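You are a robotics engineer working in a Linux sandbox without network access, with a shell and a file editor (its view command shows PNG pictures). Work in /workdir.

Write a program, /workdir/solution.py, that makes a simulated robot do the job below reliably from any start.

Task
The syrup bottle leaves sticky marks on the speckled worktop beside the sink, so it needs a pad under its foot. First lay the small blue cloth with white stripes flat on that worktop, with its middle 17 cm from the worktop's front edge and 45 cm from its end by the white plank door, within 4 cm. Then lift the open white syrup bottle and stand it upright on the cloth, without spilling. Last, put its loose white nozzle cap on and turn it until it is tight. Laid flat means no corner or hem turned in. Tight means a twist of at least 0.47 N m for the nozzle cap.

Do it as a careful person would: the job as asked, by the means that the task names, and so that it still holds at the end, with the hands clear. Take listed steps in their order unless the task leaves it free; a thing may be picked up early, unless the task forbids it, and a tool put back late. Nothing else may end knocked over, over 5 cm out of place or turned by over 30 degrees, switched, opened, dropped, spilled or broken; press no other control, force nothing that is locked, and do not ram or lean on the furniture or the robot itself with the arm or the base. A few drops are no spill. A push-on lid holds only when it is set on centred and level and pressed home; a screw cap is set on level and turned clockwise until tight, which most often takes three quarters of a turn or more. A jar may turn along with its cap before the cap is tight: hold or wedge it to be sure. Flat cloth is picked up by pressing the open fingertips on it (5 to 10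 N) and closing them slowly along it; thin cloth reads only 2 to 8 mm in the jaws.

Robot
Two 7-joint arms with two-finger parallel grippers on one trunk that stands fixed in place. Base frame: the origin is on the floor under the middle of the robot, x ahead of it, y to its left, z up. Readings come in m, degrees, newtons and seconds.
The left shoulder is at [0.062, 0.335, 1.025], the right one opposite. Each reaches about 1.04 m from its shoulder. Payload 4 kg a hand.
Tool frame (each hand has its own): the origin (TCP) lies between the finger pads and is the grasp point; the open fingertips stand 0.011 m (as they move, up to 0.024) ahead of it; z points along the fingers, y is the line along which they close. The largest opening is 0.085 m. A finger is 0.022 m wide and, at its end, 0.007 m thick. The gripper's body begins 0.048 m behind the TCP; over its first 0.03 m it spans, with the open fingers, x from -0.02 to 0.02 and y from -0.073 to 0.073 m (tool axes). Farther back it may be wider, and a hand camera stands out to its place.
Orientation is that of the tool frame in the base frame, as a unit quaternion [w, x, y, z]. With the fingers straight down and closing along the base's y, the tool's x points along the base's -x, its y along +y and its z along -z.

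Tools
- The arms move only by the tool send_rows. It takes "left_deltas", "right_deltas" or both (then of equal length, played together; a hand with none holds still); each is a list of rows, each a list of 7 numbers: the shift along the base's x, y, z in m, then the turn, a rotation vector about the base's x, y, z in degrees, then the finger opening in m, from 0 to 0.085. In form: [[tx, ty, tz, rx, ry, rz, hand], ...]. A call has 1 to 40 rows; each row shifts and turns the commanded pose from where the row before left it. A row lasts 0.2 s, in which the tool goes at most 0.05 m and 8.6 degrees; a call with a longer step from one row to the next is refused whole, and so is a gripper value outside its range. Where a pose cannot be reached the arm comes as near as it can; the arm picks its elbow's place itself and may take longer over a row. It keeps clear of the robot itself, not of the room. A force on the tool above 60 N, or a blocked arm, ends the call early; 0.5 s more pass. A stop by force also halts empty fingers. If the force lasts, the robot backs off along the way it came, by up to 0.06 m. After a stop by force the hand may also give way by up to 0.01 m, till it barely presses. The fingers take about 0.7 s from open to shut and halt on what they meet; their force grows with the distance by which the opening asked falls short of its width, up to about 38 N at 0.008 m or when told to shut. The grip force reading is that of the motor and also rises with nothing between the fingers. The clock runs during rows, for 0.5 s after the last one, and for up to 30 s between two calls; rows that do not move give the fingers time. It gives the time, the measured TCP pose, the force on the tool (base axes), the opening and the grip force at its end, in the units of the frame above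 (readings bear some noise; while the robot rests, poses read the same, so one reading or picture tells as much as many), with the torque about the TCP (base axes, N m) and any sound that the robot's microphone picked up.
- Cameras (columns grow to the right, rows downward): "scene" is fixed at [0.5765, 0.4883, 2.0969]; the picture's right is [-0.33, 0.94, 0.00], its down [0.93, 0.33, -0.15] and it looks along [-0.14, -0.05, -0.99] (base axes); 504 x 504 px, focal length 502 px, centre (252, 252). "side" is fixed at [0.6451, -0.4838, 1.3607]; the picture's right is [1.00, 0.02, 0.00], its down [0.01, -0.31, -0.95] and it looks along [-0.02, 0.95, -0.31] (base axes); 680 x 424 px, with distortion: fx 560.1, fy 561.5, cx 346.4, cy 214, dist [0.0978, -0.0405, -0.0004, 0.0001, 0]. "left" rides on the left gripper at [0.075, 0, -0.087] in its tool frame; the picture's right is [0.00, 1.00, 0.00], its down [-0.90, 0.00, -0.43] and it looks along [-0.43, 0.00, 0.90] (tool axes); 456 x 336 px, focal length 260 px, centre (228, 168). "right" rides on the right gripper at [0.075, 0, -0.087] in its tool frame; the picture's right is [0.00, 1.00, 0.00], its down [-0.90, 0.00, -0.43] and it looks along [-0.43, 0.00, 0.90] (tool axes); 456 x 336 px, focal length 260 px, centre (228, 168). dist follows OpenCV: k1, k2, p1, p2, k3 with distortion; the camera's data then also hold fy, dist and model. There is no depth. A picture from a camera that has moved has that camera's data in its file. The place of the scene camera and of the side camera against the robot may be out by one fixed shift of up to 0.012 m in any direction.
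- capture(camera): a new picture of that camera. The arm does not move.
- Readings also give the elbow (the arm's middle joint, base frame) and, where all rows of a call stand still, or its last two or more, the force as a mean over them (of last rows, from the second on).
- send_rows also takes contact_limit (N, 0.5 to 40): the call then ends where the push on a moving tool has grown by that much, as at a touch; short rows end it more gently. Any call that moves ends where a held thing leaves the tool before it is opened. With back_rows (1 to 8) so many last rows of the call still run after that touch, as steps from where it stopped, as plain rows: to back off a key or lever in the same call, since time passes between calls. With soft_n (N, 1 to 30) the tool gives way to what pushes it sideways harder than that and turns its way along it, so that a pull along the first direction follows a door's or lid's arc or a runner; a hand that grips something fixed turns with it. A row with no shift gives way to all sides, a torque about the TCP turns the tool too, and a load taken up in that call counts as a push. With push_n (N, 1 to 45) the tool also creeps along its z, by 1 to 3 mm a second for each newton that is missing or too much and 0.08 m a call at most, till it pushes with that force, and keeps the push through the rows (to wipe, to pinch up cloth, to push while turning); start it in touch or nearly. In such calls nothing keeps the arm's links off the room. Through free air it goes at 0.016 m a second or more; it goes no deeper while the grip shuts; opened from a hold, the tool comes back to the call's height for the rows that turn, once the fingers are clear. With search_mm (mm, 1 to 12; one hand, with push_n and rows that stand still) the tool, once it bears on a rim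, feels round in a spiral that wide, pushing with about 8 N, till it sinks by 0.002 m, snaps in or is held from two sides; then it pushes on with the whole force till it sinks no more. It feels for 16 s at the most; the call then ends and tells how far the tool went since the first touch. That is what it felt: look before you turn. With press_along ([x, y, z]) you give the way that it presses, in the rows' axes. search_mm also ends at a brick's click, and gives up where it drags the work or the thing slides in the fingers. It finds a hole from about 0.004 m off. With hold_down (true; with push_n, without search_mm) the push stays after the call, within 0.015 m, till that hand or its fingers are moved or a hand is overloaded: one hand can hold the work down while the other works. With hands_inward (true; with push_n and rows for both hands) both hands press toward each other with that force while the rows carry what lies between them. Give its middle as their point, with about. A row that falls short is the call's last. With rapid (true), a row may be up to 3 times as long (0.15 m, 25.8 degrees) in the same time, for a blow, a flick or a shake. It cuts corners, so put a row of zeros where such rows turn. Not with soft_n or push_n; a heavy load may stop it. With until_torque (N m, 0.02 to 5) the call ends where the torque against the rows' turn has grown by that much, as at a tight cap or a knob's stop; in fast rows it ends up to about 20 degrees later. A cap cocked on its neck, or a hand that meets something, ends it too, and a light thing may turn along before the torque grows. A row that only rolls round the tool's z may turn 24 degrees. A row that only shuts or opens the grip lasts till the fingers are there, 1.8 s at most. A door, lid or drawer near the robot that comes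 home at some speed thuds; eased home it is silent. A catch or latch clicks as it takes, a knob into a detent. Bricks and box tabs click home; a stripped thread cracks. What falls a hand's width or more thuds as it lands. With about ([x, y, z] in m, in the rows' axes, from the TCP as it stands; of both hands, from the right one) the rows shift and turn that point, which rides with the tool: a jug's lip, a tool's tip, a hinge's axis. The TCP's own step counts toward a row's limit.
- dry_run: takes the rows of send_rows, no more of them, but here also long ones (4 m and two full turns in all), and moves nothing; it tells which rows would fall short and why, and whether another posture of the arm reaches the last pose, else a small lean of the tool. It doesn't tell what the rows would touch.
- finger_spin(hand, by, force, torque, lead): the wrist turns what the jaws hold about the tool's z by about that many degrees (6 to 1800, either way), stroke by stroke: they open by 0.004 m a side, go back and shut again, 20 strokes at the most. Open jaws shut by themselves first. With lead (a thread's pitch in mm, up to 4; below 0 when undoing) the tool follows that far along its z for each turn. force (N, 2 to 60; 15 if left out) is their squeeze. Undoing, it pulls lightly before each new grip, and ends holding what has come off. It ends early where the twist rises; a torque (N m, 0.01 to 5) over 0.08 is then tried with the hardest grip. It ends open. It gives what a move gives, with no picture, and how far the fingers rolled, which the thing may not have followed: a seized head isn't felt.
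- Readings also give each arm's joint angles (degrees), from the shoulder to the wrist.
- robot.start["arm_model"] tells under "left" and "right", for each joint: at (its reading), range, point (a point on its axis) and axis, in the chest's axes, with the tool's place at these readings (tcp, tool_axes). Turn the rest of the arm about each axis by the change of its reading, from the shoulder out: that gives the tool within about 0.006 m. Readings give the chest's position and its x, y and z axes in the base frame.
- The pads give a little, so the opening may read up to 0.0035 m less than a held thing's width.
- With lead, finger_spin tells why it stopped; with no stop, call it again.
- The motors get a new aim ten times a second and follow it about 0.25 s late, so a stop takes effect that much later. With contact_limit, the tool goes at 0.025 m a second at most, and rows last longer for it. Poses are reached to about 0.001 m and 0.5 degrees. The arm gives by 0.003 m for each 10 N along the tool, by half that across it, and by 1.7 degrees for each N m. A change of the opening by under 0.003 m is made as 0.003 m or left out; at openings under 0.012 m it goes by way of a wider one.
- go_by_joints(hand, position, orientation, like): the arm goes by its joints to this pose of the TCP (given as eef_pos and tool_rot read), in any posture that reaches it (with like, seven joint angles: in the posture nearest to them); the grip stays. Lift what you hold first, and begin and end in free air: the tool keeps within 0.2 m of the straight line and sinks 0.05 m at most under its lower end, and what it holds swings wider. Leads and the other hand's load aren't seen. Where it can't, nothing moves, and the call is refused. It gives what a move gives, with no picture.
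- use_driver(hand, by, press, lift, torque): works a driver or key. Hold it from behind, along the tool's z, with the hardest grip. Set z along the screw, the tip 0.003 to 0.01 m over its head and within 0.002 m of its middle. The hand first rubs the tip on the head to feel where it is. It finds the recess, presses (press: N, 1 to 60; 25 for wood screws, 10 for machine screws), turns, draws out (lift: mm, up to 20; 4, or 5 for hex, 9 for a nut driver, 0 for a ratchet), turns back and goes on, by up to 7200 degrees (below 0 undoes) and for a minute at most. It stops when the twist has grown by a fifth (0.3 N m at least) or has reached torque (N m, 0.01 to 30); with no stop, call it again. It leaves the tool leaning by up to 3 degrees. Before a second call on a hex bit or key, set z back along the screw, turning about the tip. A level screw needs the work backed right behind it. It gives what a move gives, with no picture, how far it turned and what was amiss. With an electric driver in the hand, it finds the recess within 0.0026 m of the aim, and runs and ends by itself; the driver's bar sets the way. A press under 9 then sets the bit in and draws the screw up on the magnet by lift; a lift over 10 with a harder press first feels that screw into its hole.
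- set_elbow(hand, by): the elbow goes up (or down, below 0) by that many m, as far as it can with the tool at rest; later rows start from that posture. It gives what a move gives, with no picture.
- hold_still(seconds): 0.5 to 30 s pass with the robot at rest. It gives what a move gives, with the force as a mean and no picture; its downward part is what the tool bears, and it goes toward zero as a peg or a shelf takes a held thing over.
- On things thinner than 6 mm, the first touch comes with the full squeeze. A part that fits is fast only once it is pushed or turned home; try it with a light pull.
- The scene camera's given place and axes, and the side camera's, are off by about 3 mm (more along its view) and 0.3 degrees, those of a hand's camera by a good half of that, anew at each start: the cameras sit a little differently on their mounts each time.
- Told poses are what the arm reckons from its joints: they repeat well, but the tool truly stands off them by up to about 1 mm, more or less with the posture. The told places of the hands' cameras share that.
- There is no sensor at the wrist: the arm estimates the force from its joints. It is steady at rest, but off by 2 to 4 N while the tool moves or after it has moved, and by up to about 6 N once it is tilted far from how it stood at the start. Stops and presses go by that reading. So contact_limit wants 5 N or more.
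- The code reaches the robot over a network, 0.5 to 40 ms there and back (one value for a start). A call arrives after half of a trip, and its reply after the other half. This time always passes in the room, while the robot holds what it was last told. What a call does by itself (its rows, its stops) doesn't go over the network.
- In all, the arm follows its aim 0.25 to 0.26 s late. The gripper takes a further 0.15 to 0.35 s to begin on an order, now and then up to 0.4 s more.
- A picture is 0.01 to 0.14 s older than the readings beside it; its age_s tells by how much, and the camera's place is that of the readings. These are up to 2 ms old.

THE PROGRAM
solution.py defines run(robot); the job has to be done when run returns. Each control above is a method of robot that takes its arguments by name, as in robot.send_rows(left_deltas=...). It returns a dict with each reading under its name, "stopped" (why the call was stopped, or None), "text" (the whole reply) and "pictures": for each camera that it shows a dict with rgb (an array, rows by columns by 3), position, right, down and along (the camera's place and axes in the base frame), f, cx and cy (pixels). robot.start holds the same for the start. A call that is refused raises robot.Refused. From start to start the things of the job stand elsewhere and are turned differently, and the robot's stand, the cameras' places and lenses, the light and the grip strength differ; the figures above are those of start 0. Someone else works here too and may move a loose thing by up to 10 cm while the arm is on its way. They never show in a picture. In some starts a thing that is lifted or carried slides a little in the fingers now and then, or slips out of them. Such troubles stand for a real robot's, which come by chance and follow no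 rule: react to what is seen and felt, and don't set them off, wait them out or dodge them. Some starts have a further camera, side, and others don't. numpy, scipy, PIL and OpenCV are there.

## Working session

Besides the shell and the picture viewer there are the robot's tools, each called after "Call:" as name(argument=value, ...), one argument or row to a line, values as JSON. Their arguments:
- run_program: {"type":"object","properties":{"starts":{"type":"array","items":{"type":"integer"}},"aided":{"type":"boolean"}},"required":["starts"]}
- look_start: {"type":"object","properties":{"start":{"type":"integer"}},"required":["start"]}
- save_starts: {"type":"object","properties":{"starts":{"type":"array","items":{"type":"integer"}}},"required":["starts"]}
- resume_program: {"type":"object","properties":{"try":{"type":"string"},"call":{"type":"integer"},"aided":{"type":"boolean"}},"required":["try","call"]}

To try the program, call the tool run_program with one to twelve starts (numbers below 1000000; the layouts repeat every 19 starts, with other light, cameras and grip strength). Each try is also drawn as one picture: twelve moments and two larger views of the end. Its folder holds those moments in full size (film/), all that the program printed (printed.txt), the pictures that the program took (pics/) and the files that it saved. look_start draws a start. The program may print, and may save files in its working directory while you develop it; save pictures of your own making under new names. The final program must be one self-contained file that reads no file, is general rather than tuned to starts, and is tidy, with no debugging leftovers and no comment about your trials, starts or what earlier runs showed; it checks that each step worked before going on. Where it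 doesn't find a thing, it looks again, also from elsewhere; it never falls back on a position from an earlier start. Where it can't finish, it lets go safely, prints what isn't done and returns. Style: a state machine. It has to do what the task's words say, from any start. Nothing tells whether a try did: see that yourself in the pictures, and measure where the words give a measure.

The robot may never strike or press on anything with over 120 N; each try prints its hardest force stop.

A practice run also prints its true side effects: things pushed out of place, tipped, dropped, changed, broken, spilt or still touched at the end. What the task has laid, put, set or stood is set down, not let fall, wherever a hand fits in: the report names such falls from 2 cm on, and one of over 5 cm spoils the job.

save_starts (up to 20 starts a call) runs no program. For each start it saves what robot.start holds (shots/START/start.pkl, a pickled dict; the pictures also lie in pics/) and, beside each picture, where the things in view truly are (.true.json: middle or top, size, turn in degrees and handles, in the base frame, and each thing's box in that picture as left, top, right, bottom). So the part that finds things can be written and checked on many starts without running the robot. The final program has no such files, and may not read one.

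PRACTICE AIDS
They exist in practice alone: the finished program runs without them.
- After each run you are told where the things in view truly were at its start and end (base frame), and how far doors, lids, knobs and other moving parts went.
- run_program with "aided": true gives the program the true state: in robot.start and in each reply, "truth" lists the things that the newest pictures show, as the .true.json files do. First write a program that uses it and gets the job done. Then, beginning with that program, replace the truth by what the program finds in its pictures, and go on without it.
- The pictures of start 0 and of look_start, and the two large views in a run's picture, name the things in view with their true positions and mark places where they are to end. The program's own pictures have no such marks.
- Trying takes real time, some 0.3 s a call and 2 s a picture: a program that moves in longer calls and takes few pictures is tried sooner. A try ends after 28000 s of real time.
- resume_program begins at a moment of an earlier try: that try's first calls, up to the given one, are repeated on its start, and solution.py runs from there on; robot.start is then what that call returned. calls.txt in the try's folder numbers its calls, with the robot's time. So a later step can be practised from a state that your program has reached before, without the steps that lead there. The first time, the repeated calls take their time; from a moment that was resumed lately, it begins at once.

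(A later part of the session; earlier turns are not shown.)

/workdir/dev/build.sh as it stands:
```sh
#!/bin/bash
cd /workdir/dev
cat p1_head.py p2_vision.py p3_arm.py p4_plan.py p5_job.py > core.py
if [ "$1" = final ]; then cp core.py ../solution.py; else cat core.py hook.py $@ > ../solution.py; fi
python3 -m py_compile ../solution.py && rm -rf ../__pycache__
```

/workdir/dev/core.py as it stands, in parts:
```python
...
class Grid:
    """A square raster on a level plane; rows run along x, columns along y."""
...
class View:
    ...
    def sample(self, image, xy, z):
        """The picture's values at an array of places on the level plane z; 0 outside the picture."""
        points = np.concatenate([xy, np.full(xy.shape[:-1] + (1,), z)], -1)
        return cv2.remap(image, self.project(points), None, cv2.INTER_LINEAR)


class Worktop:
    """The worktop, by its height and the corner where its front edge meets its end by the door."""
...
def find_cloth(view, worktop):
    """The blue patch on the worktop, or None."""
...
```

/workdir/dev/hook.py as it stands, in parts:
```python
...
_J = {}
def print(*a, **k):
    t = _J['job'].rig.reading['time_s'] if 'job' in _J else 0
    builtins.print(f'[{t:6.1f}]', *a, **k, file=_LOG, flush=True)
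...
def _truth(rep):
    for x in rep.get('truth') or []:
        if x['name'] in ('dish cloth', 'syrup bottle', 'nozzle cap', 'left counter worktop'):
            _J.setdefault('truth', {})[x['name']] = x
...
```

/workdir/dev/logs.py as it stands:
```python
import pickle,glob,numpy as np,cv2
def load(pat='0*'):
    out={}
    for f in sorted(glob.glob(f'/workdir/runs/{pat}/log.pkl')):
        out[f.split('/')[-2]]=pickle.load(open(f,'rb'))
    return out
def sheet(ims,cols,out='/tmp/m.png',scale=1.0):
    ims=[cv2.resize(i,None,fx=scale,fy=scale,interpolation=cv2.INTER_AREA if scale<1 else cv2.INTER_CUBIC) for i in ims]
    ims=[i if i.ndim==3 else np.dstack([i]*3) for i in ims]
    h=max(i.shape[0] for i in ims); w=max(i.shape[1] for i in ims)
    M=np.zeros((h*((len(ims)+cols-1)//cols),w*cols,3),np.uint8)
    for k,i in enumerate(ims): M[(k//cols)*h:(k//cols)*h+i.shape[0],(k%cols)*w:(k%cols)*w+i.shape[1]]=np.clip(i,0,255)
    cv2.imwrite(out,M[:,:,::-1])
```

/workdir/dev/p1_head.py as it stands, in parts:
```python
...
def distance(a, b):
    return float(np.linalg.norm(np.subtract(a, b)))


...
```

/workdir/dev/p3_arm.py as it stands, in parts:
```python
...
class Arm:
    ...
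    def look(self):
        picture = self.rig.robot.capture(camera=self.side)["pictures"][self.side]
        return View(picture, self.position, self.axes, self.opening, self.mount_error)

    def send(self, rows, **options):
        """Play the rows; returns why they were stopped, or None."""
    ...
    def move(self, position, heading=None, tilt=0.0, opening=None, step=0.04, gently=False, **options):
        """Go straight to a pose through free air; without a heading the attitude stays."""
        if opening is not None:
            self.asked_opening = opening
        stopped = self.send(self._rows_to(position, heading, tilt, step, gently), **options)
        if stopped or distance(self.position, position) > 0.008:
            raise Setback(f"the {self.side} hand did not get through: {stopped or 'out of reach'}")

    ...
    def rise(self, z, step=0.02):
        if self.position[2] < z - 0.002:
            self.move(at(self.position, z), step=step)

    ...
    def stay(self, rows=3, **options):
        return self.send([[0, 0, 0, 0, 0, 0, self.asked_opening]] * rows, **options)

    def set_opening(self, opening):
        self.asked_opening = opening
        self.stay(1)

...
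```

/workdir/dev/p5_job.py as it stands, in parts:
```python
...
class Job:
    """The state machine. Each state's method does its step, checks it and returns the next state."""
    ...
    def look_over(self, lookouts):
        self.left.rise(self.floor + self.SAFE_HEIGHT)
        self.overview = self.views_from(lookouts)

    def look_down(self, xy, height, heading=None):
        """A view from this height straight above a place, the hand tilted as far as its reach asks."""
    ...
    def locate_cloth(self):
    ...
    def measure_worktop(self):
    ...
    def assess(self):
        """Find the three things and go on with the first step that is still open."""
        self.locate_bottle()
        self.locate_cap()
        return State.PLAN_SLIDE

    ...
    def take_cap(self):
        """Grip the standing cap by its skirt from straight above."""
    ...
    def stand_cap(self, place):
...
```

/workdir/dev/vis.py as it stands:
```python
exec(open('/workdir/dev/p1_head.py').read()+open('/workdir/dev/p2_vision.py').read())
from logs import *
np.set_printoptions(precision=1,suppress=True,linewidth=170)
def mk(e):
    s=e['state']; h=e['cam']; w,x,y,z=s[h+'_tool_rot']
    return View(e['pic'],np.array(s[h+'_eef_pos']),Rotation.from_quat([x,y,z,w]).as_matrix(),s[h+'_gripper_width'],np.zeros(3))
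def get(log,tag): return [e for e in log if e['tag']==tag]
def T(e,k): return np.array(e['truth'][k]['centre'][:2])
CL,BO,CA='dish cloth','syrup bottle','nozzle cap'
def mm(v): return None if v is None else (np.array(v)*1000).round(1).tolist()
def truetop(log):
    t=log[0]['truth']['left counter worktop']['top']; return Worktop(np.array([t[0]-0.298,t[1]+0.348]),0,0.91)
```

```bash
cd /workdir/runs; for s in 100 102 103 105 106 107 108 109 110 111; do echo == $s; grep -v '   look \|| look#\|   ! finger\|^ \|final\|goal' 011_start$s/log.txt | cut -c1-150 | sed 's/\[ *[0-9.]*\] //' | tr '\n' ';'; echo; done
```

```text
== 100
slid [-0.0004 -0.0001];depth -0.00043043688095845134;   ! send_rows ['the left tool went since the first touch: [0.001, 0.0009, -0.0127]', 'stopped in row 5 (left hand): it sank and bears again,;depth after search 0.012869563119041638;['fingers rolled: 322.0', 'strokes: 4', 'stopped: the twist at the wrist rose to the torque asked for'] 0.0034000000000000696;twist 0.45 0.32;twist 0.82 0.69;The job is done.;
== 102
slid [-0. -0.];depth -0.00012676143658851835;   ! send_rows ['the left tool went since the first touch: [0.0016, -0.0031, -0.0133]', 'stopped in row 5 (left hand): it sank and bears agai;depth after search 0.01327323856341156;['fingers rolled: 333.0', 'strokes: 5', 'stopped: the twist at the wrist rose to the torque asked for'] 0.0030999999999998806;twist 0.35 0.64;twist 0.59 0.76;twist 0.61 0.97;The job is done.;
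== 103
slid [-0.0016 -0.0002];depth 0.01311857837300634;['fingers rolled: 332.0', 'strokes: 4', 'stopped: the twist at the wrist rose to the torque asked for'] 0.0041999999999999815;twist 0.36 0.39;twist 0.61 0.52;twist 0.63 0.48;twist 0.55 0.45;twist 0.51 0.38;twist 0.4 0.31;twist 0.56 0.44;twist 0.71 0.61;twist 0.75 0.6;twist 0.67 0.63;Not done: cap tight;
== 105
slid [-0.006   0.0007];depth -0.0005809710139685897;   ! send_rows ['the left tool went since the first touch: [0.0014, 0.0009, -0.0127]', 'stopped in row 5 (left hand): it sank and bears again;depth after search 0.012519028986031522;['fingers rolled: 332.0', 'strokes: 4', 'stopped: the twist at the wrist rose to the torque asked for'] 0.0038000000000000256;twist 0.51 0.41;twist 0.75 0.66;The job is done.;
== 106
slid [-0.0003  0.0001];depth 0.012554638056071488;['fingers rolled: 322.0', 'strokes: 4', 'stopped: the twist at the wrist rose to the torque asked for'] 0.0040000000000000036;twist 0.17 0.2;twist 0.54 0.54;twist 0.55 0.43;twist 0.73 0.62;twist 0.72 0.64;twist 0.68 0.65;twist 0.72 0.64;twist 0.65 0.57;twist 0.67 0.63;twist 0.79 0.71;The job is done.;
== 107
SLIDE_CLOTH: the fingertips did not meet the cloth at the worktop's height;slid [-0.0032 -0.0004];depth 0.012379859248560665;['fingers rolled: 332.0', 'strokes: 4', 'stopped: the twist at the wrist rose to the torque asked for'] 0.0039000000000000146;twist 0.54 0.32;twist 0.74 0.54;twist 0.71 0.53;twist 0.68 0.49;twist 0.63 0.43;twist 0.52 0.37;twist 0.64 0.28;twist 0.7 0.45;twist 0.8 0.51;twist 0.95 0.46;Not done: cap tight;
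== 108
   ! send_rows ['stopped in row 5 (left hand): the held thing left the tool; the commanded pose is now the measured one'];CARRY_BOTTLE: the left hand did not get through: stopped in row 5 (left hand): the held thing left the tool; the commanded pose is now the me;   ! send_rows ['stopped in row 20 (left hand): the held thing left the tool; the commanded pose is now the measured one'];CARRY_BOTTLE: the left hand did not get through: stopped in row 20 (left hand): the held thing left the tool; the commanded pose is now the m;slid [-0.      0.0002];depth 0.00046128448563265145;   ! send_rows ['the left tool went since the first touch: [0.0013, 0.0011, -0.0127]', 'stopped in row 5 (left hand): it sank and bears again;depth after search 0.013461284485632774;['fingers rolled: 332.0', 'strokes: 4', 'stopped: the twist at the wrist rose to the torque asked for'] 0.0037000000000000366;twist 0.32 0.34;twist 0.59 0.58;twist 0.62 0.51;twist 0.75 0.56;twist 0.81 0.65;The job is done.;
== 109
slid [-0.0005 -0.0005];depth -0.0009443282064482972;   ! send_rows ['the left tool went since the first touch: [0.0009, 0.003, -0.013]', 'stopped in row 5 (left hand): it sank and bears again, ;depth after search 0.012155671793551592;['fingers rolled: 332.0', 'strokes: 4', 'stopped: the twist at the wrist rose to the torque asked for'] 0.0030000000000001137;twist 0.51 0.48;twist 0.9 0.62;The job is done.;
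== 110
slid [ 0. -0.];depth 0.012922642838693044;['fingers rolled: 333.0', 'strokes: 5', 'stopped: the twist at the wrist rose to the torque asked for'] 0.0040000000000000036;twist 0.51 0.44;twist 0.67 0.55;twist 0.57 0.54;twist 0.47 0.53;twist 0.47 0.42;twist 0.69 0.64;twist 0.62 0.57;twist 0.66 0.65;twist 0.65 0.68;twist 0.76 0.66;The job is done.;
== 111
slid [-0.0024  0.0004];depth -8.290891801654432e-05;   ! send_rows ['the left tool went since the first touch: [0.0021, 0.0006, -0.0128]', 'stopped in row 5 (left hand): it sank and bears again;depth after search 0.01261709108198339;['fingers rolled: 331.0', 'strokes: 4', 'stopped: the twist at the wrist rose to the torque asked for'] 0.0042999999999999705;twist 0.43 0.55;twist 0.75 0.76;The job is done.;
```

```bash
cd /workdir/runs; sed -n '1,200p' 011_start108/log.txt | sed "s/, None, None//; s/array//g" | cut -c1-200 | sed -n '12,45p'; echo; sed "s/, None, None//; s/array//g" 011_start107/log.txt | cut -c1-200 | sed -n '5,22p'; sed -n 20,70p 011_start108/calls.txt | tr '\n' ';'
```

```text
[  36.5] PLAN_SLIDE | look# 7 cloth [0.497 0.419] bottle (([0.4802, 0.5336]), -41.0) cap [0.4804 0.2598] floor 0.9103 w 0.0852 err [0. 0.]
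[  37.8]    look 7 {'cloth': ([0.496, 0.421, 0.911]), 'bottle': ([0.481, 0.534, 0.983], -43.0, 0), 'cap': ([0.48, 0.26, 0.94], 90.0, 0)}
[  37.8] GRIP_BOTTLE | look# 8 cloth [0.4957 0.4202] bottle (([0.4802, 0.5336]), -41.0) cap [0.4804 0.2598] floor 0.9103 w 0.0852 err [0. 0.]
[  39.2]    look 8 {'cloth': ([0.496, 0.421, 0.911]), 'bottle': ([0.481, 0.534, 0.983], -43.0, 0), 'cap': ([0.48, 0.26, 0.94], 90.0, 0)}
[  41.8]    look 9 {'cloth': ([0.496, 0.421, 0.911]), 'bottle': ([0.481, 0.534, 0.983], -43.0, 0), 'cap': ([0.48, 0.26, 0.94], 90.0, 0)}
[  43.3]    look 10 {'cloth': ([0.496, 0.421, 0.911]), 'bottle': ([0.481, 0.534, 0.983], -43.0, 0), 'cap': ([0.48, 0.26, 0.94], 90.0, 0)}
[  47.6] CARRY_BOTTLE | look# 11 cloth [0.4957 0.4202] bottle (([0.4804, 0.5338]), -44.0) cap [0.4804 0.2598] floor 0.9103 w 0.026 err [0. 0.]
[  48.8]    ! send_rows ['stopped in row 5 (left hand): the held thing left the tool; the commanded pose is now the measured one']
[  48.8] CARRY_BOTTLE: the left hand did not get through: stopped in row 5 (left hand): the held thing left the tool; the commanded pose is now the measured one
[  48.8] RECOVER | look# 11 cloth [0.4957 0.4202] bottle (([0.4804, 0.5338]), -44.0) cap [0.4804 0.2598] floor 0.9103 w 0.0 err [0. 0.]
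[  52.4] ASSESS | look# 11 cloth [0.4957 0.4202] bottle (([0.4804, 0.5338]), -44.0) cap [0.4804 0.2598] floor 0.9103 w 0.0848 err [0. 0.]
[  54.2]    look 11 {'cloth': ([0.496, 0.421, 0.911]), 'bottle': ([0.481, 0.534, 0.983], -42.0, 0), 'cap': ([0.48, 0.26, 0.94], 90.0, 0)}
[  58.4]    look 12 {'cloth': ([0.496, 0.421, 0.911]), 'bottle': ([0.481, 0.534, 0.983], -42.0, 0), 'cap': ([0.48, 0.26, 0.94], 90.0, 0)}
[  58.4] PLAN_SLIDE | look# 13 cloth [0.4957 0.4202] bottle (([0.4806, 0.5336]), -41.0) cap [0.4803 0.2599] floor 0.9103 w 0.0848 err [0. 0.]
[  61.4]    look 13 {'cloth': ([0.496, 0.421, 0.911]), 'bottle': ([0.481, 0.534, 0.983], -42.0, 0), 'cap': ([0.48, 0.26, 0.94], 90.0, 0)}
[  61.4] GRIP_BOTTLE | look# 14 cloth [0.4957 0.4202] bottle (([0.4806, 0.5336]), -41.0) cap [0.4803 0.2599] floor 0.9103 w 0.0848 err [0. 0.]
[  62.5]    look 14 {'cloth': ([0.496, 0.421, 0.911]), 'bottle': ([0.481, 0.534, 0.983], -42.0, 0), 'cap': ([0.48, 0.26, 0.94], 90.0, 0)}
[  65.4]    look 15 {'cloth': ([0.496, 0.421, 0.911]), 'bottle': ([0.481, 0.534, 0.983], -42.0, 0), 'cap': ([0.48, 0.26, 0.94], 90.0, 0)}
[  67.6]    look 16 {'cloth': ([0.496, 0.421, 0.911]), 'bottle': ([0.481, 0.534, 0.983], -42.0, 0), 'cap': ([0.48, 0.26, 0.94], 90.0, 0)}
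[  71.9] CARRY_BOTTLE | look# 17 cloth [0.4957 0.4202] bottle (([0.4806, 0.534 ]), -42.0) cap [0.4803 0.2599] floor 0.9103 w 0.026 err [0. 0.]
[  77.9]    ! send_rows ['stopped in row 20 (left hand): the held thing left the tool; the commanded pose is now the measured one']
[  77.9] CARRY_BOTTLE: the left hand did not get through: stopped in row 20 (left hand): the held thing left the tool; the commanded pose is now the measured one
[  77.9] RECOVER | look# 17 cloth [0.4957 0.4202] bottle (([0.4806, 0.534 ]), -42.0) cap [0.4803 0.2599] floor 0.9103 w 0.0 err [0. 0.]
[  81.6] ASSESS | look# 17 cloth [0.4957 0.4202] bottle (([0.4806, 0.534 ]), -42.0) cap [0.4803 0.2599] floor 0.9103 w 0.0852 err [0. 0.]
[  82.9]    look 17 {'cloth': ([0.496, 0.422, 0.911]), 'bottle': ([0.484, 0.454, 0.984], -113.0, 0), 'cap': ([0.48, 0.26, 0.94], 90.0, 0)}
[  83.9]    look 18 {'cloth': ([0.496, 0.422, 0.911]), 'bottle': ([0.484, 0.454, 0.984], -113.0, 0), 'cap': ([0.48, 0.26, 0.94], 90.0, 0)}
[  86.3]    look 19 {'cloth': ([0.496, 0.422, 0.911]), 'bottle': ([0.484, 0.454, 0.984], -113.0, 0), 'cap': ([0.48, 0.26, 0.94], 90.0, 0)}
[  86.3] PLAN_SLIDE | look# 20 cloth [0.4957 0.4202] bottle (([0.4836, 0.4526]), 67.0) cap [0.4802 0.2597] floor 0.9103 w 0.0852 err [0. 0.]
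[  88.6]    look 20 {'cloth': ([0.496, 0.422, 0.911]), 'bottle': ([0.484, 0.454, 0.984], -113.0, 0), 'cap': ([0.48, 0.26, 0.94], 90.0, 0)}
[  88.6] GRIP_BOTTLE | look# 21 cloth [0.4953 0.4201] bottle (([0.4836, 0.4526]), 67.0) cap [0.4802 0.2597] floor 0.9103 w 0.0852 err [0. 0.]
[  89.4]    look 21 {'cloth': ([0.496, 0.422, 0.911]), 'bottle': ([0.484, 0.454, 0.984], -113.0, 0), 'cap': ([0.48, 0.26, 0.94], 90.0, 0)}
[  91.3]    look 22 {'cloth': ([0.496, 0.422, 0.911]), 'bottle': ([0.484, 0.454, 0.984], -113.0, 0), 'cap': ([0.48, 0.26, 0.94], 90.0, 0)}
[  92.7]    look 23 {'cloth': ([0.496, 0.422, 0.911]), 'bottle': ([0.484, 0.454, 0.984], -113.0, 0), 'cap': ([0.48, 0.26, 0.94], 90.0, 0)}
[  97.0] CARRY_BOTTLE | look# 24 cloth [0.4953 0.4201] bottle (([0.4836, 0.453 ]), 67.0) cap [0.4802 0.2597] floor 0.9103 w 0.0264 err [0. 0.]

[   7.9] ASSESS | look# 3 cloth None bottle None cap None floor 0.905 w 0.0852 err [0. 0.]
[  11.0]    look 3 {'cloth': ([0.704, 0.397, 0.911]), 'bottle': ([0.56, 0.611, 0.983], -149.0, 0), 'cap': ([0.48, 0.26, 0.94], 90.0, 0)}
[  14.2]    look 4 {'cloth': ([0.704, 0.397, 0.911]), 'bottle': ([0.56, 0.611, 0.983], -149.0, 0), 'cap': ([0.48, 0.26, 0.94], 90.0, 0)}
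[  14.2] PLAN_SLIDE | look# 5 cloth None bottle (([0.5607, 0.6095]), 29.0) cap [0.4815 0.2578] floor 0.905 w 0.0852 err [0. 0.]
[  17.2]    look 5 {'cloth': ([0.704, 0.397, 0.911]), 'bottle': ([0.56, 0.611, 0.983], -149.0, 0), 'cap': ([0.48, 0.26, 0.94], 90.0, 0)}
[  17.2] SLIDE_CLOTH | look# 6 cloth [0.7059 0.3949] bottle (([0.5607, 0.6095]), 29.0) cap [0.4815 0.2578] floor 0.905 w 0.0852 err [0. 0.]
[  19.6]    look 6 {'cloth': ([0.704, 0.397, 0.911]), 'bottle': ([0.56, 0.611, 0.983], -149.0, 0), 'cap': ([0.48, 0.26, 0.94], 90.0, 0)}
[  22.3] SLIDE_CLOTH: the fingertips did not meet the cloth at the worktop's height
[  22.3] RECOVER | look# 7 cloth [0.7059 0.3949] bottle (([0.5607, 0.6095]), 29.0) cap [0.4815 0.2578] floor 0.905 w 0.0605 err [0. 0.]
[  26.8] ASSESS | look# 7 cloth [0.7059 0.3949] bottle (([0.5607, 0.6095]), 29.0) cap [0.4815 0.2578] floor 0.905 w 0.0852 err [0. 0.]
[  29.7]    look 7 {'cloth': ([0.704, 0.397, 0.911]), 'bottle': ([0.56, 0.611, 0.983], -149.0, 0), 'cap': ([0.48, 0.26, 0.94], 90.0, 0)}
[  33.6]    look 8 {'cloth': ([0.704, 0.397, 0.911]), 'bottle': ([0.56, 0.611, 0.983], -149.0, 0), 'cap': ([0.48, 0.26, 0.94], 90.0, 0)}
[  33.6] PLAN_SLIDE | look# 9 cloth [0.7059 0.3949] bottle (([0.5607, 0.6093]), 31.0) cap [0.4816 0.2583] floor 0.905 w 0.0852 err [0. 0.]
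[  37.3]    look 9 {'cloth': ([0.704, 0.397, 0.911]), 'bottle': ([0.56, 0.611, 0.983], -149.0, 0), 'cap': ([0.48, 0.26, 0.94], 90.0, 0)}
[  37.3] SLIDE_CLOTH | look# 10 cloth [0.7045 0.395 ] bottle (([0.5607, 0.6093]), 31.0) cap [0.4816 0.2583] floor 0.905 w 0.0852 err [0. 0.]
[  40.3]    look 10 {'cloth': ([0.704, 0.397, 0.911]), 'bottle': ([0.56, 0.611, 0.983], -149.0, 0), 'cap': ([0.48, 0.26, 0.94], 90.0, 0)}
[  55.2] PLAN_SLIDE | look# 11 cloth [0.4968 0.4228] bottle (([0.5607, 0.6093]), 31.0) cap [0.4816 0.2583] floor 0.9101 w 0.0852 err [0. 0.]
[  56.5]    look 11 {'cloth': ([0.494, 0.426, 0.911]), 'bottle': ([0.56, 0.611, 0.983], -149.0, 0), 'cap': ([0.48, 0.26, 0.94], 90.0, 0)}
20 26.8 s send_rows;21 32.1 s send_rows;22 33.2 s send_rows;23 35.4 s send_rows;24 36.5 s send_rows;25 37.8 s send_rows;26 37.8 s capture;27 39.2 s send_rows;28 39.2 s capture;29 41.0 s send_rows;30 41.8 s send_rows;31 41.8 s capture;32 43.3 s send_rows;33 43.4 s capture;34 44.5 s send_rows;35 46.5 s send_rows;36 47.6 s send_rows;37 48.8 s send_rows;38 50.2 s send_rows;39 51.1 s send_rows;40 52.4 s send_rows;41 54.2 s send_rows;42 54.2 s capture;43 57.0 s send_rows;44 58.4 s send_rows;45 58.5 s capture;46 59.3 s send_rows;47 61.4 s send_rows;48 61.4 s capture;49 62.5 s send_rows;50 62.6 s capture;51 64.6 s send_rows;52 65.4 s send_rows;53 65.5 s capture;54 67.6 s send_rows;55 67.6 s capture;56 68.8 s send_rows;57 70.8 s send_rows;58 71.9 s send_rows;59 73.5 s send_rows;60 77.9 s send_rows;61 79.4 s send_rows;62 80.5 s send_rows;63 81.6 s send_rows;64 82.9 s send_rows;65 83.0 s capture;66 83.9 s send_rows;67 84.0 s capture;68 85.5 s send_rows;69 86.3 s send_rows;70 86.3 s capture;
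```

```bash
cd /workdir/dev; cat > t2.py <<'E'
from vis import *
L=load('011*')
def vw(e):
    return mk(e)
ims=[]
for k,idx in (('011_start101',[7,9,17,41]),('011_start104',[7,9,16,24])):
    l=L[k]
    for i in idx:
        e=l[i]; v=mk(e); 
        W=Worktop(np.array([T(l[0],CL)[0]-0.363,T(l[0],CL)[1]+0.469]),0,0.91)
        c=find_cloth(v,W); 
        print(k,i,e['tag'],c.whole,c.flat,mm([distance(c.outline[0],c.outline[1]),distance(c.outline[1],c.outline[2])]))
        g=Grid(c.middle,0.09,0.0005)
        im=v.sample(np.asarray(e['pic']['rgb']),g.xy,0.91).copy()
        b=v.sample(v.blue,g.xy,0.91)
        pts=((c.outline-g.middle)/g.cell+g.half)[:,::-1].astype(np.int32)
        cv2.polylines(im,[pts],True,(255,0,0),1)
        ims.append(im)
sheet(ims,4)
E
python3 t2.py
```

```text
011_start101 7 plan_slide True False [129.0, 133.5]
011_start101 9 plan_slide True True [132.0, 131.7]
011_start101 17 plan_slide True True [131.0, 132.7]
011_start101 41 final_check True False [133.9, 127.7]
011_start104 7 plan_slide True False [135.0, 127.5]
011_start104 9 plan_slide True False [130.6, 131.1]
011_start104 16 check_bottle True False [127.5, 133.5]
011_start104 24 plan_slide True False [132.3, 128.2]
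```

View /tmp/m.png

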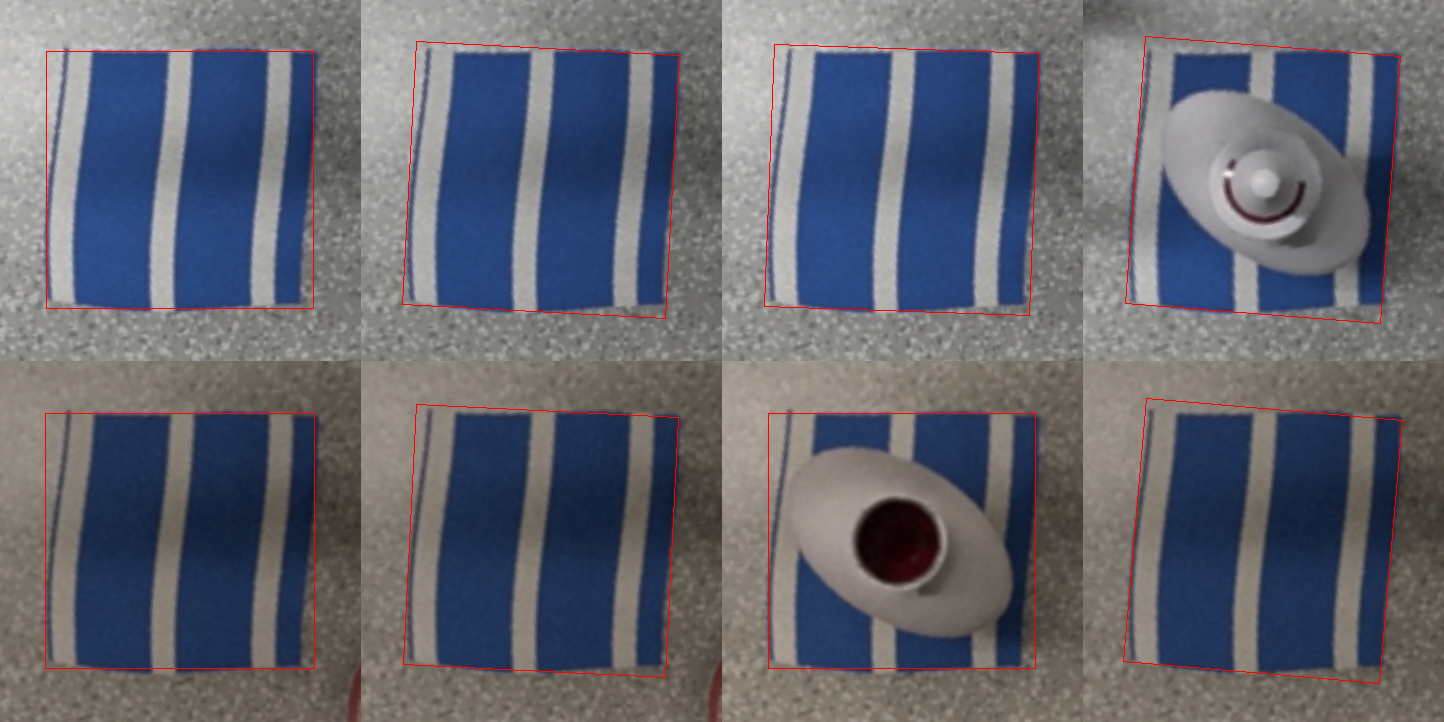

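```bash
cd /workdir/dev; grep -n finger_spin ../runs/011_start107/calls.txt ../runs/011_start103/calls.txt ../runs/010_start20/calls.txt
cat > moved.py <<'E'
import sys
from vis import *
L=load(sys.argv[1])
own={CL:('slide_cloth',),BO:('grip_bottle','carry_bottle'),CA:('grip_cap','clear_cap','hold_bottle','seat_cap')}
for k,l in L.items():
    out=[]
    for a,b,i in zip(l,l[1:],range(1,999)):
        for n in (CL,BO,CA):
            if n in a['truth'] and n in b['truth']:
                d=distance(T(a,n),T(b,n))
                if d>0.008 and (a['tag'] not in own[n] or a['tag']==b['tag']) and not (n==CA and a['tag'] in('hold_bottle','seat_cap')): out.append((i,a['tag'],b['tag'],n,round(d,3)))
    print(k,out)
E
python3 moved.py '01[01]*'
cat > exp_twist.py <<'E'
import numpy as np
from scipy.spatial.transform import Rotation
def run(robot):
    f=open('log.txt','w')
    def yaw(r,h):
        w,x,y,z=r[h+'_tool_rot']; M=Rotation.from_quat([x,y,z,w]).as_matrix(); return np.degrees(np.arctan2(M[1,1],M[0,1]))
    y0=yaw(robot.start,'left'); yr=yaw(robot.start,'right'); cmd=[0.0]
    def show(tag,r,truth=False):
        s=f"{tag:6s} cmd {cmd[0]:6.1f} defl {yaw(r,'left')-y0-cmd[0]:5.2f} rdefl {yaw(r,'right')-yr:5.2f} L {r['left_ft_torque'][2]:5.2f} R {r['right_ft_torque'][2]:5.2f} w {r['left_gripper_width']:.4f} {r['right_gripper_width']:.4f} g {r['left_grasp_force']:.0f} {r['right_grasp_force']:.0f}"
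        if truth:
            t={x['name']:x for x in robot.capture(camera='left')['truth']}
            s+=f" cap {t.get('nozzle cap',{}).get('yaw')} bot {t.get('syrup bottle',{}).get('yaw')}"
        print(s,file=f,flush=True)
    def turn(a,o,tag,truth=False):
        cmd[0]+=a
        show(tag,robot.send_rows(left_deltas=[[0,0,0,0,0,a,o],[0,0,0,0,0,0,o],[0,0,0,0,0,0,o]]),truth)
    show('start',robot.start,True)
    for a in (3,3,-3,-3): turn(a,0.045,'free')
    robot.send_rows(left_deltas=[[0,0,0,0,0,0,0]]); turn(0,0,'shut',True)
    for i in range(16): turn(-1.5,0,'tight',i%2==1)
    robot.send_rows(left_deltas=[[0,0,0,0,0,0,0.045]]); turn(0,0.045,'open',True)
    for a in (-3,3,3): turn(a,0.045,'free')
    robot.send_rows(left_deltas=[[0,0,0,0,0,0,0]]); turn(0,0,'shut')
    for i in range(14): turn(1.5 if i<8 else 4,0,'undo',i%2==1)
E
cp exp_twist.py ../solution.py
```

```text
../runs/011_start107/calls.txt:94:94 165.2 s finger_spin
../runs/011_start103/calls.txt:92:92 159.6 s finger_spin
../runs/010_start20/calls.txt:77:77 158.8 s finger_spin
010_start20 []
010_start28 []
011_start100 []
011_start101 []
011_start102 []
011_start103 []
011_start104 []
011_start105 []
011_start106 []
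011_start107 []
011_start108 []
011_start109 []
011_start110 []
011_start111 []
```

Call:
resume_program(
  try="011_start107",
  call=94,
  aided=true,
)

```text
start 107: the program ran to its end; ended at 216 s after 61 calls; force stops 0; side effects: syrup strawberry is still touched; syrup strawberry/cap is still touched; picture: runs/012_start107/film.png
truly, at the start (base frame, m): dish cloth middle [0.704, 0.397, 0.911], its own corners [[0.641, 0.465, 0.913], [0.639, 0.34, 0.912], [0.763, 0.331, 0.911], [0.766, 0.457, 0.912]], 100% lying open; left counter worktop top [0.638, 0.518, 0.91], turned -90.0 degrees; syrup bottle middle [0.56, 0.611, 0.983], turned -149.0 degrees; nozzle cap middle [0.48, 0.26, 0.94], turned 90.0 degrees
truly, at the end (base frame, m): dish cloth middle [0.493, 0.426, 0.911], its own corners [[0.432, 0.494, 0.913], [0.427, 0.369, 0.912], [0.552, 0.359, 0.911], [0.556, 0.484, 0.912]], 100% lying open; left counter worktop top [0.638, 0.518, 0.91], turned -90.0 degrees; syrup bottle middle [0.494, 0.423, 0.984], turned -132.0 degrees; nozzle cap middle [0.493, 0.423, 1.07], turned 123.0 degrees
```

Call:
resume_program(
  try="010_start20",
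  call=77,
  aided=true,
)

```text
start 20: the program ran to its end; ended at 209 s after 61 calls; force stops 0; side effects: syrup strawberry is still touched; syrup strawberry/cap is still touched; picture: runs/013_start20/film.png
truly, at the start (base frame, m): dish cloth middle [0.654, 0.397, 0.911], its own corners [[0.591, 0.465, 0.913], [0.589, 0.34, 0.912], [0.713, 0.331, 0.911], [0.716, 0.457, 0.912]], 100% lying open; left counter worktop top [0.588, 0.518, 0.91], turned -90.0 degrees; syrup bottle middle [0.455, 0.571, 0.983], turned -73.0 degrees; nozzle cap middle [0.43, 0.26, 0.94], turned 90.0 degrees; tap spout middle [0.75, -0.129, 1.182], turned to 0.0 degrees (shut 0.0, open 60.0)
truly, at the end (base frame, m): dish cloth middle [0.45, 0.418, 0.911], its own corners [[0.388, 0.486, 0.913], [0.385, 0.361, 0.912], [0.509, 0.352, 0.911], [0.512, 0.478, 0.912]], 100% lying open; left counter worktop top [0.588, 0.518, 0.91], turned -90.0 degrees; syrup bottle middle [0.448, 0.418, 0.984], turned -129.0 degrees; nozzle cap middle [0.448, 0.418, 1.071], turned 123.0 degrees
truly, parts that move: tap spout turns from 0 (shut) to 60 (open) degrees: 0 at the start, 0 to 0 on the way, 0 at the end; second light switch rocker turns from -7 (shut) to 7 (open) degrees: 7 at the start, 7 to 7 on the way, 7 at the end; light switch rocker turns from -7 (shut) to 7 (open) degrees: 7 at the start, 7 to 7 on the way, 7 at the end; fridge switch rocker turns from -7 (shut) to 7 (open) degrees: 7 at the start, 7 to 7 on the way, 7 at the end
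```

```bash
cd /workdir/runs; for d in $(ls -d 01[23]*); do echo $d; cat $d/log.txt; done
```

```text
012_start107
start  cmd    0.0 defl  0.00 rdefl  0.00 L -0.09 R -0.24 w 0.0504 0.0491 g 0 32 cap 99.0 bot -123.0
free   cmd    3.0 defl -0.23 rdefl  0.00 L  0.06 R -0.24 w 0.0452 0.0491 g 0 32
free   cmd    6.0 defl  0.01 rdefl  0.00 L  0.01 R -0.22 w 0.0452 0.0491 g 0 32
free   cmd    3.0 defl  0.18 rdefl  0.00 L  0.16 R -0.23 w 0.0452 0.0491 g 0 33
free   cmd    0.0 defl -0.10 rdefl  0.00 L -0.04 R -0.23 w 0.0452 0.0491 g 0 32
shut   cmd    0.0 defl -0.10 rdefl  0.10 L  0.00 R -0.28 w 0.0345 0.0491 g 34 33 cap 99.0 bot -123.0
tight  cmd   -1.5 defl  0.58 rdefl -0.66 L  0.23 R -0.62 w 0.0345 0.0491 g 34 33
tight  cmd   -3.0 defl  1.31 rdefl -1.10 L  0.56 R -0.87 w 0.0345 0.0491 g 34 33 cap 97.0 bot -125.0
tight  cmd   -4.5 defl  1.27 rdefl -0.96 L  0.57 R -0.87 w 0.0345 0.0491 g 34 33
tight  cmd   -6.0 defl  1.08 rdefl -0.96 L  0.60 R -0.81 w 0.0345 0.0491 g 34 32 cap 94.0 bot -128.0
tight  cmd   -7.5 defl  1.15 rdefl -0.74 L  0.51 R -0.72 w 0.0345 0.0491 g 34 32
tight  cmd   -9.0 defl  0.90 rdefl -1.00 L  0.72 R -0.78 w 0.0345 0.0488 g 34 32 cap 91.0 bot -131.0
tight  cmd  -10.5 defl  0.86 rdefl -0.92 L  0.53 R -0.77 w 0.0345 0.0488 g 34 31
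tight  cmd  -12.0 defl  1.49 rdefl -1.22 L  0.65 R -0.96 w 0.0345 0.0488 g 34 31 cap 89.0 bot -133.0
tight  cmd  -13.5 defl  1.50 rdefl -1.30 L  0.87 R -1.00 w 0.0345 0.0488 g 33 31
tight  cmd  -15.0 defl  1.36 rdefl -1.22 L  0.84 R -1.00 w 0.0345 0.0488 g 34 31 cap 88.0 bot -133.0
tight  cmd  -16.5 defl  1.27 rdefl -1.23 L  0.79 R -1.04 w 0.0341 0.0488 g 34 31
tight  cmd  -18.0 defl  1.17 rdefl -1.17 L  0.70 R -1.05 w 0.0341 0.0488 g 34 31 cap 88.0 bot -134.0
tight  cmd  -19.5 defl  1.44 rdefl -1.05 L  0.78 R -1.05 w 0.0341 0.0488 g 34 31
tight  cmd  -21.0 defl  1.23 rdefl -1.17 L  0.70 R -1.10 w 0.0341 0.0488 g 34 31 cap 88.0 bot -134.0
tight  cmd  -22.5 defl  1.28 rdefl -1.52 L  0.89 R -1.13 w 0.0341 0.0488 g 34 31
tight  cmd  -24.0 defl  1.55 rdefl -1.41 L  0.92 R -1.22 w 0.0341 0.0488 g 33 31 cap 86.0 bot -134.0
open   cmd  -24.0 defl  0.03 rdefl -0.08 L  0.04 R -0.34 w 0.0449 0.0488 g 0 30 cap 88.0 bot -132.0
free   cmd  -27.0 defl -0.09 rdefl -0.05 L  0.07 R -0.47 w 0.0449 0.0488 g 0 30
free   cmd  -24.0 defl -0.11 rdefl -0.01 L  0.09 R -0.36 w 0.0449 0.0488 g 0 31
free   cmd  -21.0 defl -0.32 rdefl  0.00 L  0.07 R -0.32 w 0.0449 0.0488 g 0 31
shut   cmd  -21.0 defl -0.32 rdefl  0.10 L  0.07 R -0.33 w 0.0341 0.0488 g 34 31
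undo   cmd  -19.5 defl -0.88 rdefl  0.64 L -0.31 R  0.05 w 0.0341 0.0488 g 34 30
undo   cmd  -18.0 defl -1.41 rdefl  1.07 L -0.69 R  0.36 w 0.0341 0.0488 g 34 31 cap 90.0 bot -131.0
undo   cmd  -16.5 defl -1.78 rdefl  1.26 L -0.64 R  0.47 w 0.0341 0.0488 g 34 31
undo   cmd  -15.0 defl -1.58 rdefl  1.36 L -0.82 R  0.50 w 0.0341 0.0488 g 34 31 cap 92.0 bot -130.0
undo   cmd  -13.5 defl -1.48 rdefl  1.22 L -0.69 R  0.43 w 0.0341 0.0488 g 34 31
undo   cmd  -12.0 defl -1.13 rdefl  1.11 L -0.57 R  0.39 w 0.0341 0.0488 g 34 31 cap 95.0 bot -131.0
undo   cmd  -10.5 defl -1.24 rdefl  1.06 L -0.68 R  0.34 w 0.0341 0.0488 g 34 31
undo   cmd   -9.0 defl -1.25 rdefl  0.85 L -0.59 R  0.26 w 0.0341 0.0488 g 33 31 cap 98.0 bot -131.0
undo   cmd   -5.0 defl -0.95 rdefl  0.64 L -0.29 R  0.06 w 0.0341 0.0488 g 34 31
undo   cmd   -1.0 defl -0.54 rdefl  0.33 L -0.18 R -0.16 w 0.0341 0.0488 g 34 31 cap 107.0 bot -131.0
undo   cmd    3.0 defl -0.33 rdefl  0.05 L  0.13 R -0.42 w 0.0341 0.0488 g 34 31
undo   cmd    7.0 defl -0.32 rdefl -0.03 L  0.03 R -0.51 w 0.0341 0.0488 g 33 30 cap 115.0 bot -132.0
undo   cmd   11.0 defl -0.19 rdefl  0.02 L -0.05 R -0.45 w 0.0341 0.0488 g 34 31
undo   cmd   15.0 defl -0.18 rdefl -0.03 L  0.08 R -0.51 w 0.0341 0.0488 g 34 31 cap 123.0 bot -132.0
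013_start20
start  cmd    0.0 defl  0.00 rdefl  0.00 L  0.05 R -0.19 w 0.0503 0.0491 g 0 36 cap 99.0 bot -122.0
free   cmd    3.0 defl  0.34 rdefl  0.00 L  0.09 R -0.19 w 0.0452 0.0491 g 0 35
free   cmd    6.0 defl  0.01 rdefl  0.00 L  0.12 R -0.19 w 0.0452 0.0491 g 0 35
free   cmd    3.0 defl  0.34 rdefl  0.00 L -0.01 R -0.18 w 0.0452 0.0491 g 0 35
free   cmd    0.0 defl  0.16 rdefl  0.00 L  0.07 R -0.18 w 0.0452 0.0491 g 0 35
shut   cmd    0.0 defl  0.16 rdefl  0.10 L  0.08 R -0.19 w 0.0343 0.0491 g 37 35 cap 99.0 bot -122.0
tight  cmd   -1.5 defl  0.73 rdefl -0.49 L  0.23 R -0.53 w 0.0343 0.0491 g 37 36
tight  cmd   -3.0 defl  1.31 rdefl -0.88 L  0.77 R -0.72 w 0.0343 0.0491 g 37 35 cap 97.0 bot -124.0
tight  cmd   -4.5 defl  1.37 rdefl -0.77 L  0.64 R -0.64 w 0.0343 0.0488 g 36 35
tight  cmd   -6.0 defl  1.08 rdefl -0.73 L  0.49 R -0.62 w 0.0343 0.0488 g 37 35 cap 94.0 bot -127.0
tight  cmd   -7.5 defl  0.94 rdefl -0.66 L  0.63 R -0.54 w 0.0343 0.0488 g 37 34
tight  cmd   -9.0 defl  1.52 rdefl -1.21 L  0.77 R -0.80 w 0.0343 0.0488 g 37 34 cap 91.0 bot -129.0
tight  cmd  -10.5 defl  1.74 rdefl -1.07 L  0.97 R -0.84 w 0.0343 0.0484 g 38 34
tight  cmd  -12.0 defl  1.75 rdefl -1.21 L  0.85 R -0.93 w 0.0343 0.0484 g 37 34 cap 89.0 bot -130.0
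tight  cmd  -13.5 defl  1.61 rdefl -1.32 L  0.79 R -0.78 w 0.0343 0.0484 g 37 33
tight  cmd  -15.0 defl  1.62 rdefl -1.32 L  0.86 R -0.74 w 0.0339 0.0484 g 37 33 cap 89.0 bot -130.0
tight  cmd  -16.5 defl  1.37 rdefl -1.22 L  0.72 R -0.72 w 0.0339 0.0484 g 37 34
tight  cmd  -18.0 defl  1.43 rdefl -1.11 L  0.62 R -0.87 w 0.0339 0.0484 g 37 33 cap 89.0 bot -130.0
tight  cmd  -19.5 defl  1.58 rdefl -1.23 L  0.84 R -1.12 w 0.0339 0.0484 g 37 34
tight  cmd  -21.0 defl  1.60 rdefl -1.29 L  0.86 R -1.27 w 0.0339 0.0484 g 37 34 cap 89.0 bot -130.0
tight  cmd  -22.5 defl  1.65 rdefl -1.32 L  0.92 R -1.26 w 0.0339 0.0484 g 37 34
tight  cmd  -24.0 defl  1.59 rdefl -1.33 L  1.03 R -1.25 w 0.0339 0.0484 g 37 34 cap 86.0 bot -130.0
open   cmd  -24.0 defl  0.14 rdefl  0.10 L  0.09 R -0.03 w 0.0449 0.0484 g 0 34 cap 88.0 bot -129.0
free   cmd  -27.0 defl  0.24 rdefl  0.10 L -0.03 R -0.04 w 0.0449 0.0484 g 0 34
free   cmd  -24.0 defl  0.14 rdefl  0.10 L  0.05 R -0.06 w 0.0449 0.0484 g 0 34
free   cmd  -21.0 defl  0.15 rdefl  0.10 L  0.06 R -0.03 w 0.0449 0.0484 g 0 34
shut   cmd  -21.0 defl  0.15 rdefl  0.10 L  0.10 R -0.07 w 0.0339 0.0484 g 37 34
undo   cmd  -19.5 defl -0.52 rdefl  0.76 L -0.41 R  0.31 w 0.0339 0.0484 g 37 34
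undo   cmd  -18.0 defl -1.15 rdefl  1.36 L -0.82 R  0.60 w 0.0339 0.0484 g 37 34 cap 89.0 bot -128.0
undo   cmd  -16.5 defl -1.46 rdefl  1.54 L -0.81 R  0.83 w 0.0339 0.0484 g 36 34
undo   cmd  -15.0 defl -1.21 rdefl  1.58 L -0.87 R  0.82 w 0.0339 0.0484 g 37 34 cap 92.0 bot -127.0
undo   cmd  -13.5 defl -1.12 rdefl  1.54 L -0.90 R  0.77 w 0.0339 0.0484 g 37 34
undo   cmd  -12.0 defl -1.13 rdefl  1.29 L -0.96 R  0.78 w 0.0339 0.0484 g 36 33 cap 95.0 bot -127.0
undo   cmd  -10.5 defl -1.14 rdefl  1.23 L -0.59 R  0.75 w 0.0339 0.0484 g 37 34
undo   cmd   -9.0 defl -1.00 rdefl  1.18 L -0.46 R  0.69 w 0.0339 0.0484 g 37 33 cap 98.0 bot -128.0
undo   cmd   -5.0 defl -0.79 rdefl  0.90 L -0.43 R  0.49 w 0.0339 0.0484 g 36 33
undo   cmd   -1.0 defl -0.44 rdefl  0.54 L -0.26 R  0.31 w 0.0339 0.0484 g 36 33 cap 107.0 bot -128.0
undo   cmd    3.0 defl  0.18 rdefl  0.36 L  0.06 R  0.13 w 0.0339 0.0484 g 37 34
undo   cmd    7.0 defl  0.25 rdefl  0.18 L -0.05 R  0.05 w 0.0339 0.0484 g 37 34 cap 115.0 bot -129.0
undo   cmd   11.0 defl  0.22 rdefl  0.18 L  0.06 R  0.07 w 0.0339 0.0484 g 37 33
undo   cmd   15.0 defl  0.23 rdefl  0.06 L -0.08 R  0.09 w 0.0339 0.0484 g 37 34 cap 123.0 bot -129.0
```

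```bash
cd /workdir/dev; cat > x_capslip.py <<'E'

def run(robot):
    _truth(robot.start)
    job = _J['job'] = Job(robot)
    try:
        job.measure_worktop(); job.worktop.height=0.91; job.assess(); job.locate_cloth()
        home=job.cap.copy()
        for k in range(5):
            try:
                job.take_cap(); print('taken')
                a=job.left
                a.rise(job.floor+job.SAFE_HEIGHT); print('risen', a.opening)
                for d in ([0,.12,0],[0,-.12,0],[0,.12,0],[0,-.12,0]):
                    a.move(a.position+d,step=0.02); print('moved', a.opening)
                    a.look()
                job.stand_cap(home)
            except Setback as s:
                print('setback',s,job.left.position); job.left.set_opening(0.06); job.left.stay(5); job.look_down(home,0.33)
    except GiveUp as g: print(g)
    except Exception: print(traceback.format_exc()); raise
    finally: pickle.dump(_DATA, open('log.pkl', 'wb'))
E
./build.sh x_capslip.py
```

```text
(no output)
```

Call:
run_program(
  starts=[108],
  aided=true,
)

```text
start 108: the program ran to its end; ended at 188 s after 159 calls; force stops 0; side effects: none; picture: runs/014_start108/film.png
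truly, at the start (base frame, m): dish cloth middle [0.704, 0.397, 0.911], its own corners [[0.641, 0.465, 0.913], [0.639, 0.34, 0.912], [0.763, 0.331, 0.911], [0.766, 0.457, 0.912]], 100% lying open; left counter worktop top [0.638, 0.518, 0.91], turned -90.0 degrees; syrup bottle middle [0.481, 0.534, 0.983], turned -43.0 degrees; nozzle cap middle [0.48, 0.26, 0.94], turned 90.0 degrees
truly, at the end (base frame, m): dish cloth middle [0.704, 0.397, 0.911], its own corners [[0.641, 0.465, 0.913], [0.639, 0.34, 0.912], [0.763, 0.331, 0.911], [0.766, 0.457, 0.912]], 100% lying open; left counter worktop top [0.638, 0.518, 0.91], turned -90.0 degrees; syrup bottle middle [0.481, 0.534, 0.983], turned -43.0 degrees; nozzle cap middle [0.48, 0.259, 0.94], turned 92.0 degrees
truly, parts that move: second light switch rocker turns from -7 (shut) to 7 (open) degrees: 7 at the start, 7 to 7 on the way, 7 at the end; light switch rocker turns from -7 (shut) to 7 (open) degrees: 7 at the start, 7 to 7 on the way, 7 at the end
```

```bash
cd /workdir/runs; sed "s/, None, None//; s/array//g; s/'cloth.*'cap'/cap/" 014_start108/log.txt | cut -c1-170 | tail -n +10
```

```text
[  23.0]    look 7 {cap: ([0.48, 0.26, 0.94], 90.0, 0)}
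[  33.5]    look 8 {cap: ([0.48, 0.259, 0.94], 90.0, 0)}
[  33.5] taken
[  35.9] risen 0.0337
[  37.8] moved 0.034
[  37.8]    look 9 {cap: ([0.48, 0.379, 1.109], 92.0, 0)}
[  39.8] moved 0.034
[  39.8]    look 10 {cap: ([0.48, 0.26, 1.11], 92.0, 0)}
[  41.8] moved 0.034
[  41.8]    look 11 {cap: ([0.479, 0.38, 1.11], 92.0, 0)}
[  43.7] moved 0.034
[  43.7]    look 12 {cap: ([0.48, 0.259, 1.109], 92.0, 0)}
[  54.2]    look 13 {cap: ([0.479, 0.261, 0.94], 91.0, 0)}
[  55.5]    look 14 {cap: ([0.479, 0.261, 0.94], 91.0, 0)}
[  66.1]    look 15 {cap: ([0.479, 0.261, 0.94], 91.0, 0)}
[  66.1] taken
[  68.5] risen 0.0337
[  70.4] moved 0.0337
[  70.4]    look 16 {cap: ([0.478, 0.381, 1.12], 91.0, 0)}
[  72.3] moved 0.0337
[  72.3]    look 17 {cap: ([0.479, 0.26, 1.12], 91.0, 0)}
[  74.3] moved 0.0337
[  74.3]    look 18 {cap: ([0.479, 0.381, 1.12], 91.0, 0)}
[  76.3] moved 0.0337
[  76.3]    look 19 {cap: ([0.479, 0.261, 1.123], 92.0, 0)}
[  87.4]    look 20 {cap: ([0.48, 0.26, 0.94], 92.0, 0)}
[  88.7]    look 21 {cap: ([0.48, 0.26, 0.94], 92.0, 0)}
[  99.6]    look 22 {cap: ([0.48, 0.26, 0.94], 92.0, 0)}
[  99.6] taken
[ 102.0] risen 0.034
[ 103.9] moved 0.034
[ 103.9]    look 23 {cap: ([0.48, 0.38, 1.119], 92.0, 0)}
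[ 105.9] moved 0.034
[ 105.9]    look 24 {cap: ([0.48, 0.26, 1.119], 92.0, 0)}
[ 107.9] moved 0.034
[ 107.9]    look 25 {cap: ([0.48, 0.38, 1.119], 92.0, 0)}
[ 109.8] moved 0.034
[ 109.8]    look 26 {cap: ([0.48, 0.26, 1.118], 92.0, 0)}
[ 121.3]    look 27 {cap: ([0.481, 0.26, 0.94], 92.0, 0)}
[ 122.6]    look 28 {cap: ([0.481, 0.26, 0.94], 92.0, 0)}
[ 134.7]    look 29 {cap: ([0.481, 0.26, 0.94], 92.0, 0)}
[ 134.7] taken
[ 137.3] risen 0.034
[ 139.2] moved 0.034
[ 139.2]    look 30 {cap: ([0.481, 0.38, 1.119], 92.0, 0)}
[ 141.2] moved 0.034
[ 141.2]    look 31 {cap: ([0.481, 0.26, 1.119], 92.0, 0)}
[ 143.3] moved 0.0337
[ 143.3]    look 32 {cap: ([0.481, 0.379, 1.121], 92.0, 0)}
[ 145.2] moved 0.0337
[ 145.2]    look 33 {cap: ([0.481, 0.259, 1.121], 92.0, 0)}
[ 156.5]    look 34 {cap: ([0.48, 0.26, 0.94], 92.0, 0)}
[ 157.8]    look 35 {cap: ([0.48, 0.26, 0.94], 92.0, 0)}
[ 169.1]    look 36 {cap: ([0.48, 0.26, 0.94], 91.0, 0)}
[ 169.1] taken
[ 171.6] risen 0.0337
[ 173.5] moved 0.0337
[ 173.5]    look 37 {cap: ([0.48, 0.38, 1.121], 91.0, 0)}
[ 175.5] moved 0.0337
[ 175.5]    look 38 {cap: ([0.48, 0.26, 1.121], 91.0, 0)}
[ 177.6] moved 0.0337
[ 177.6]    look 39 {cap: ([0.48, 0.38, 1.121], 91.0, 0)}
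[ 179.6] moved 0.034
[ 179.6]    look 40 {cap: ([0.48, 0.26, 1.11], 92.0, 0)}
```

```bash
cd /workdir/dev; cat > x_drop.py <<'E'

def run(robot):
    _truth(robot.start)
    job = _J['job'] = Job(robot)
    try:
        job.measure_worktop(); job.worktop.height=0.91; job.assess(); job.locate_cloth()
        home=job.cap.copy()
        job.take_cap(); a=job.left
        a.rise(job.floor+job.SAFE_HEIGHT)
        rng=np.random.default_rng(int(a.opening*1e5+job.bottle.middle[0]*1e4))
        a.move(a.position+[0.0,0.08,0],20,rng.uniform(0,14))
        a.send([[0,0.01,0,0,0,0,0.0]]*1+[[0,0.01,0,0,0,0,0.05]]*3); a.asked_opening=0.085; a.stay(10)
        _J['state']='over'
        job.look_over(job.LOOKOUTS)
        c=np.array(_J['truth']['nozzle cap']['centre'][:2])
        print(_J['truth']['nozzle cap'])
        _J['state']='lying'
        job.look_down(c+[0.01,0.005],0.29); job.look_down(c,0.18)
        print(_J['truth']['nozzle cap'])
    except (GiveUp,Setback) as g: print(g)
    except Exception: print(traceback.format_exc()); raise
    finally: pickle.dump(_DATA, open('log.pkl', 'wb'))
E
./build.sh x_drop.py
```

```text
(no output)
```

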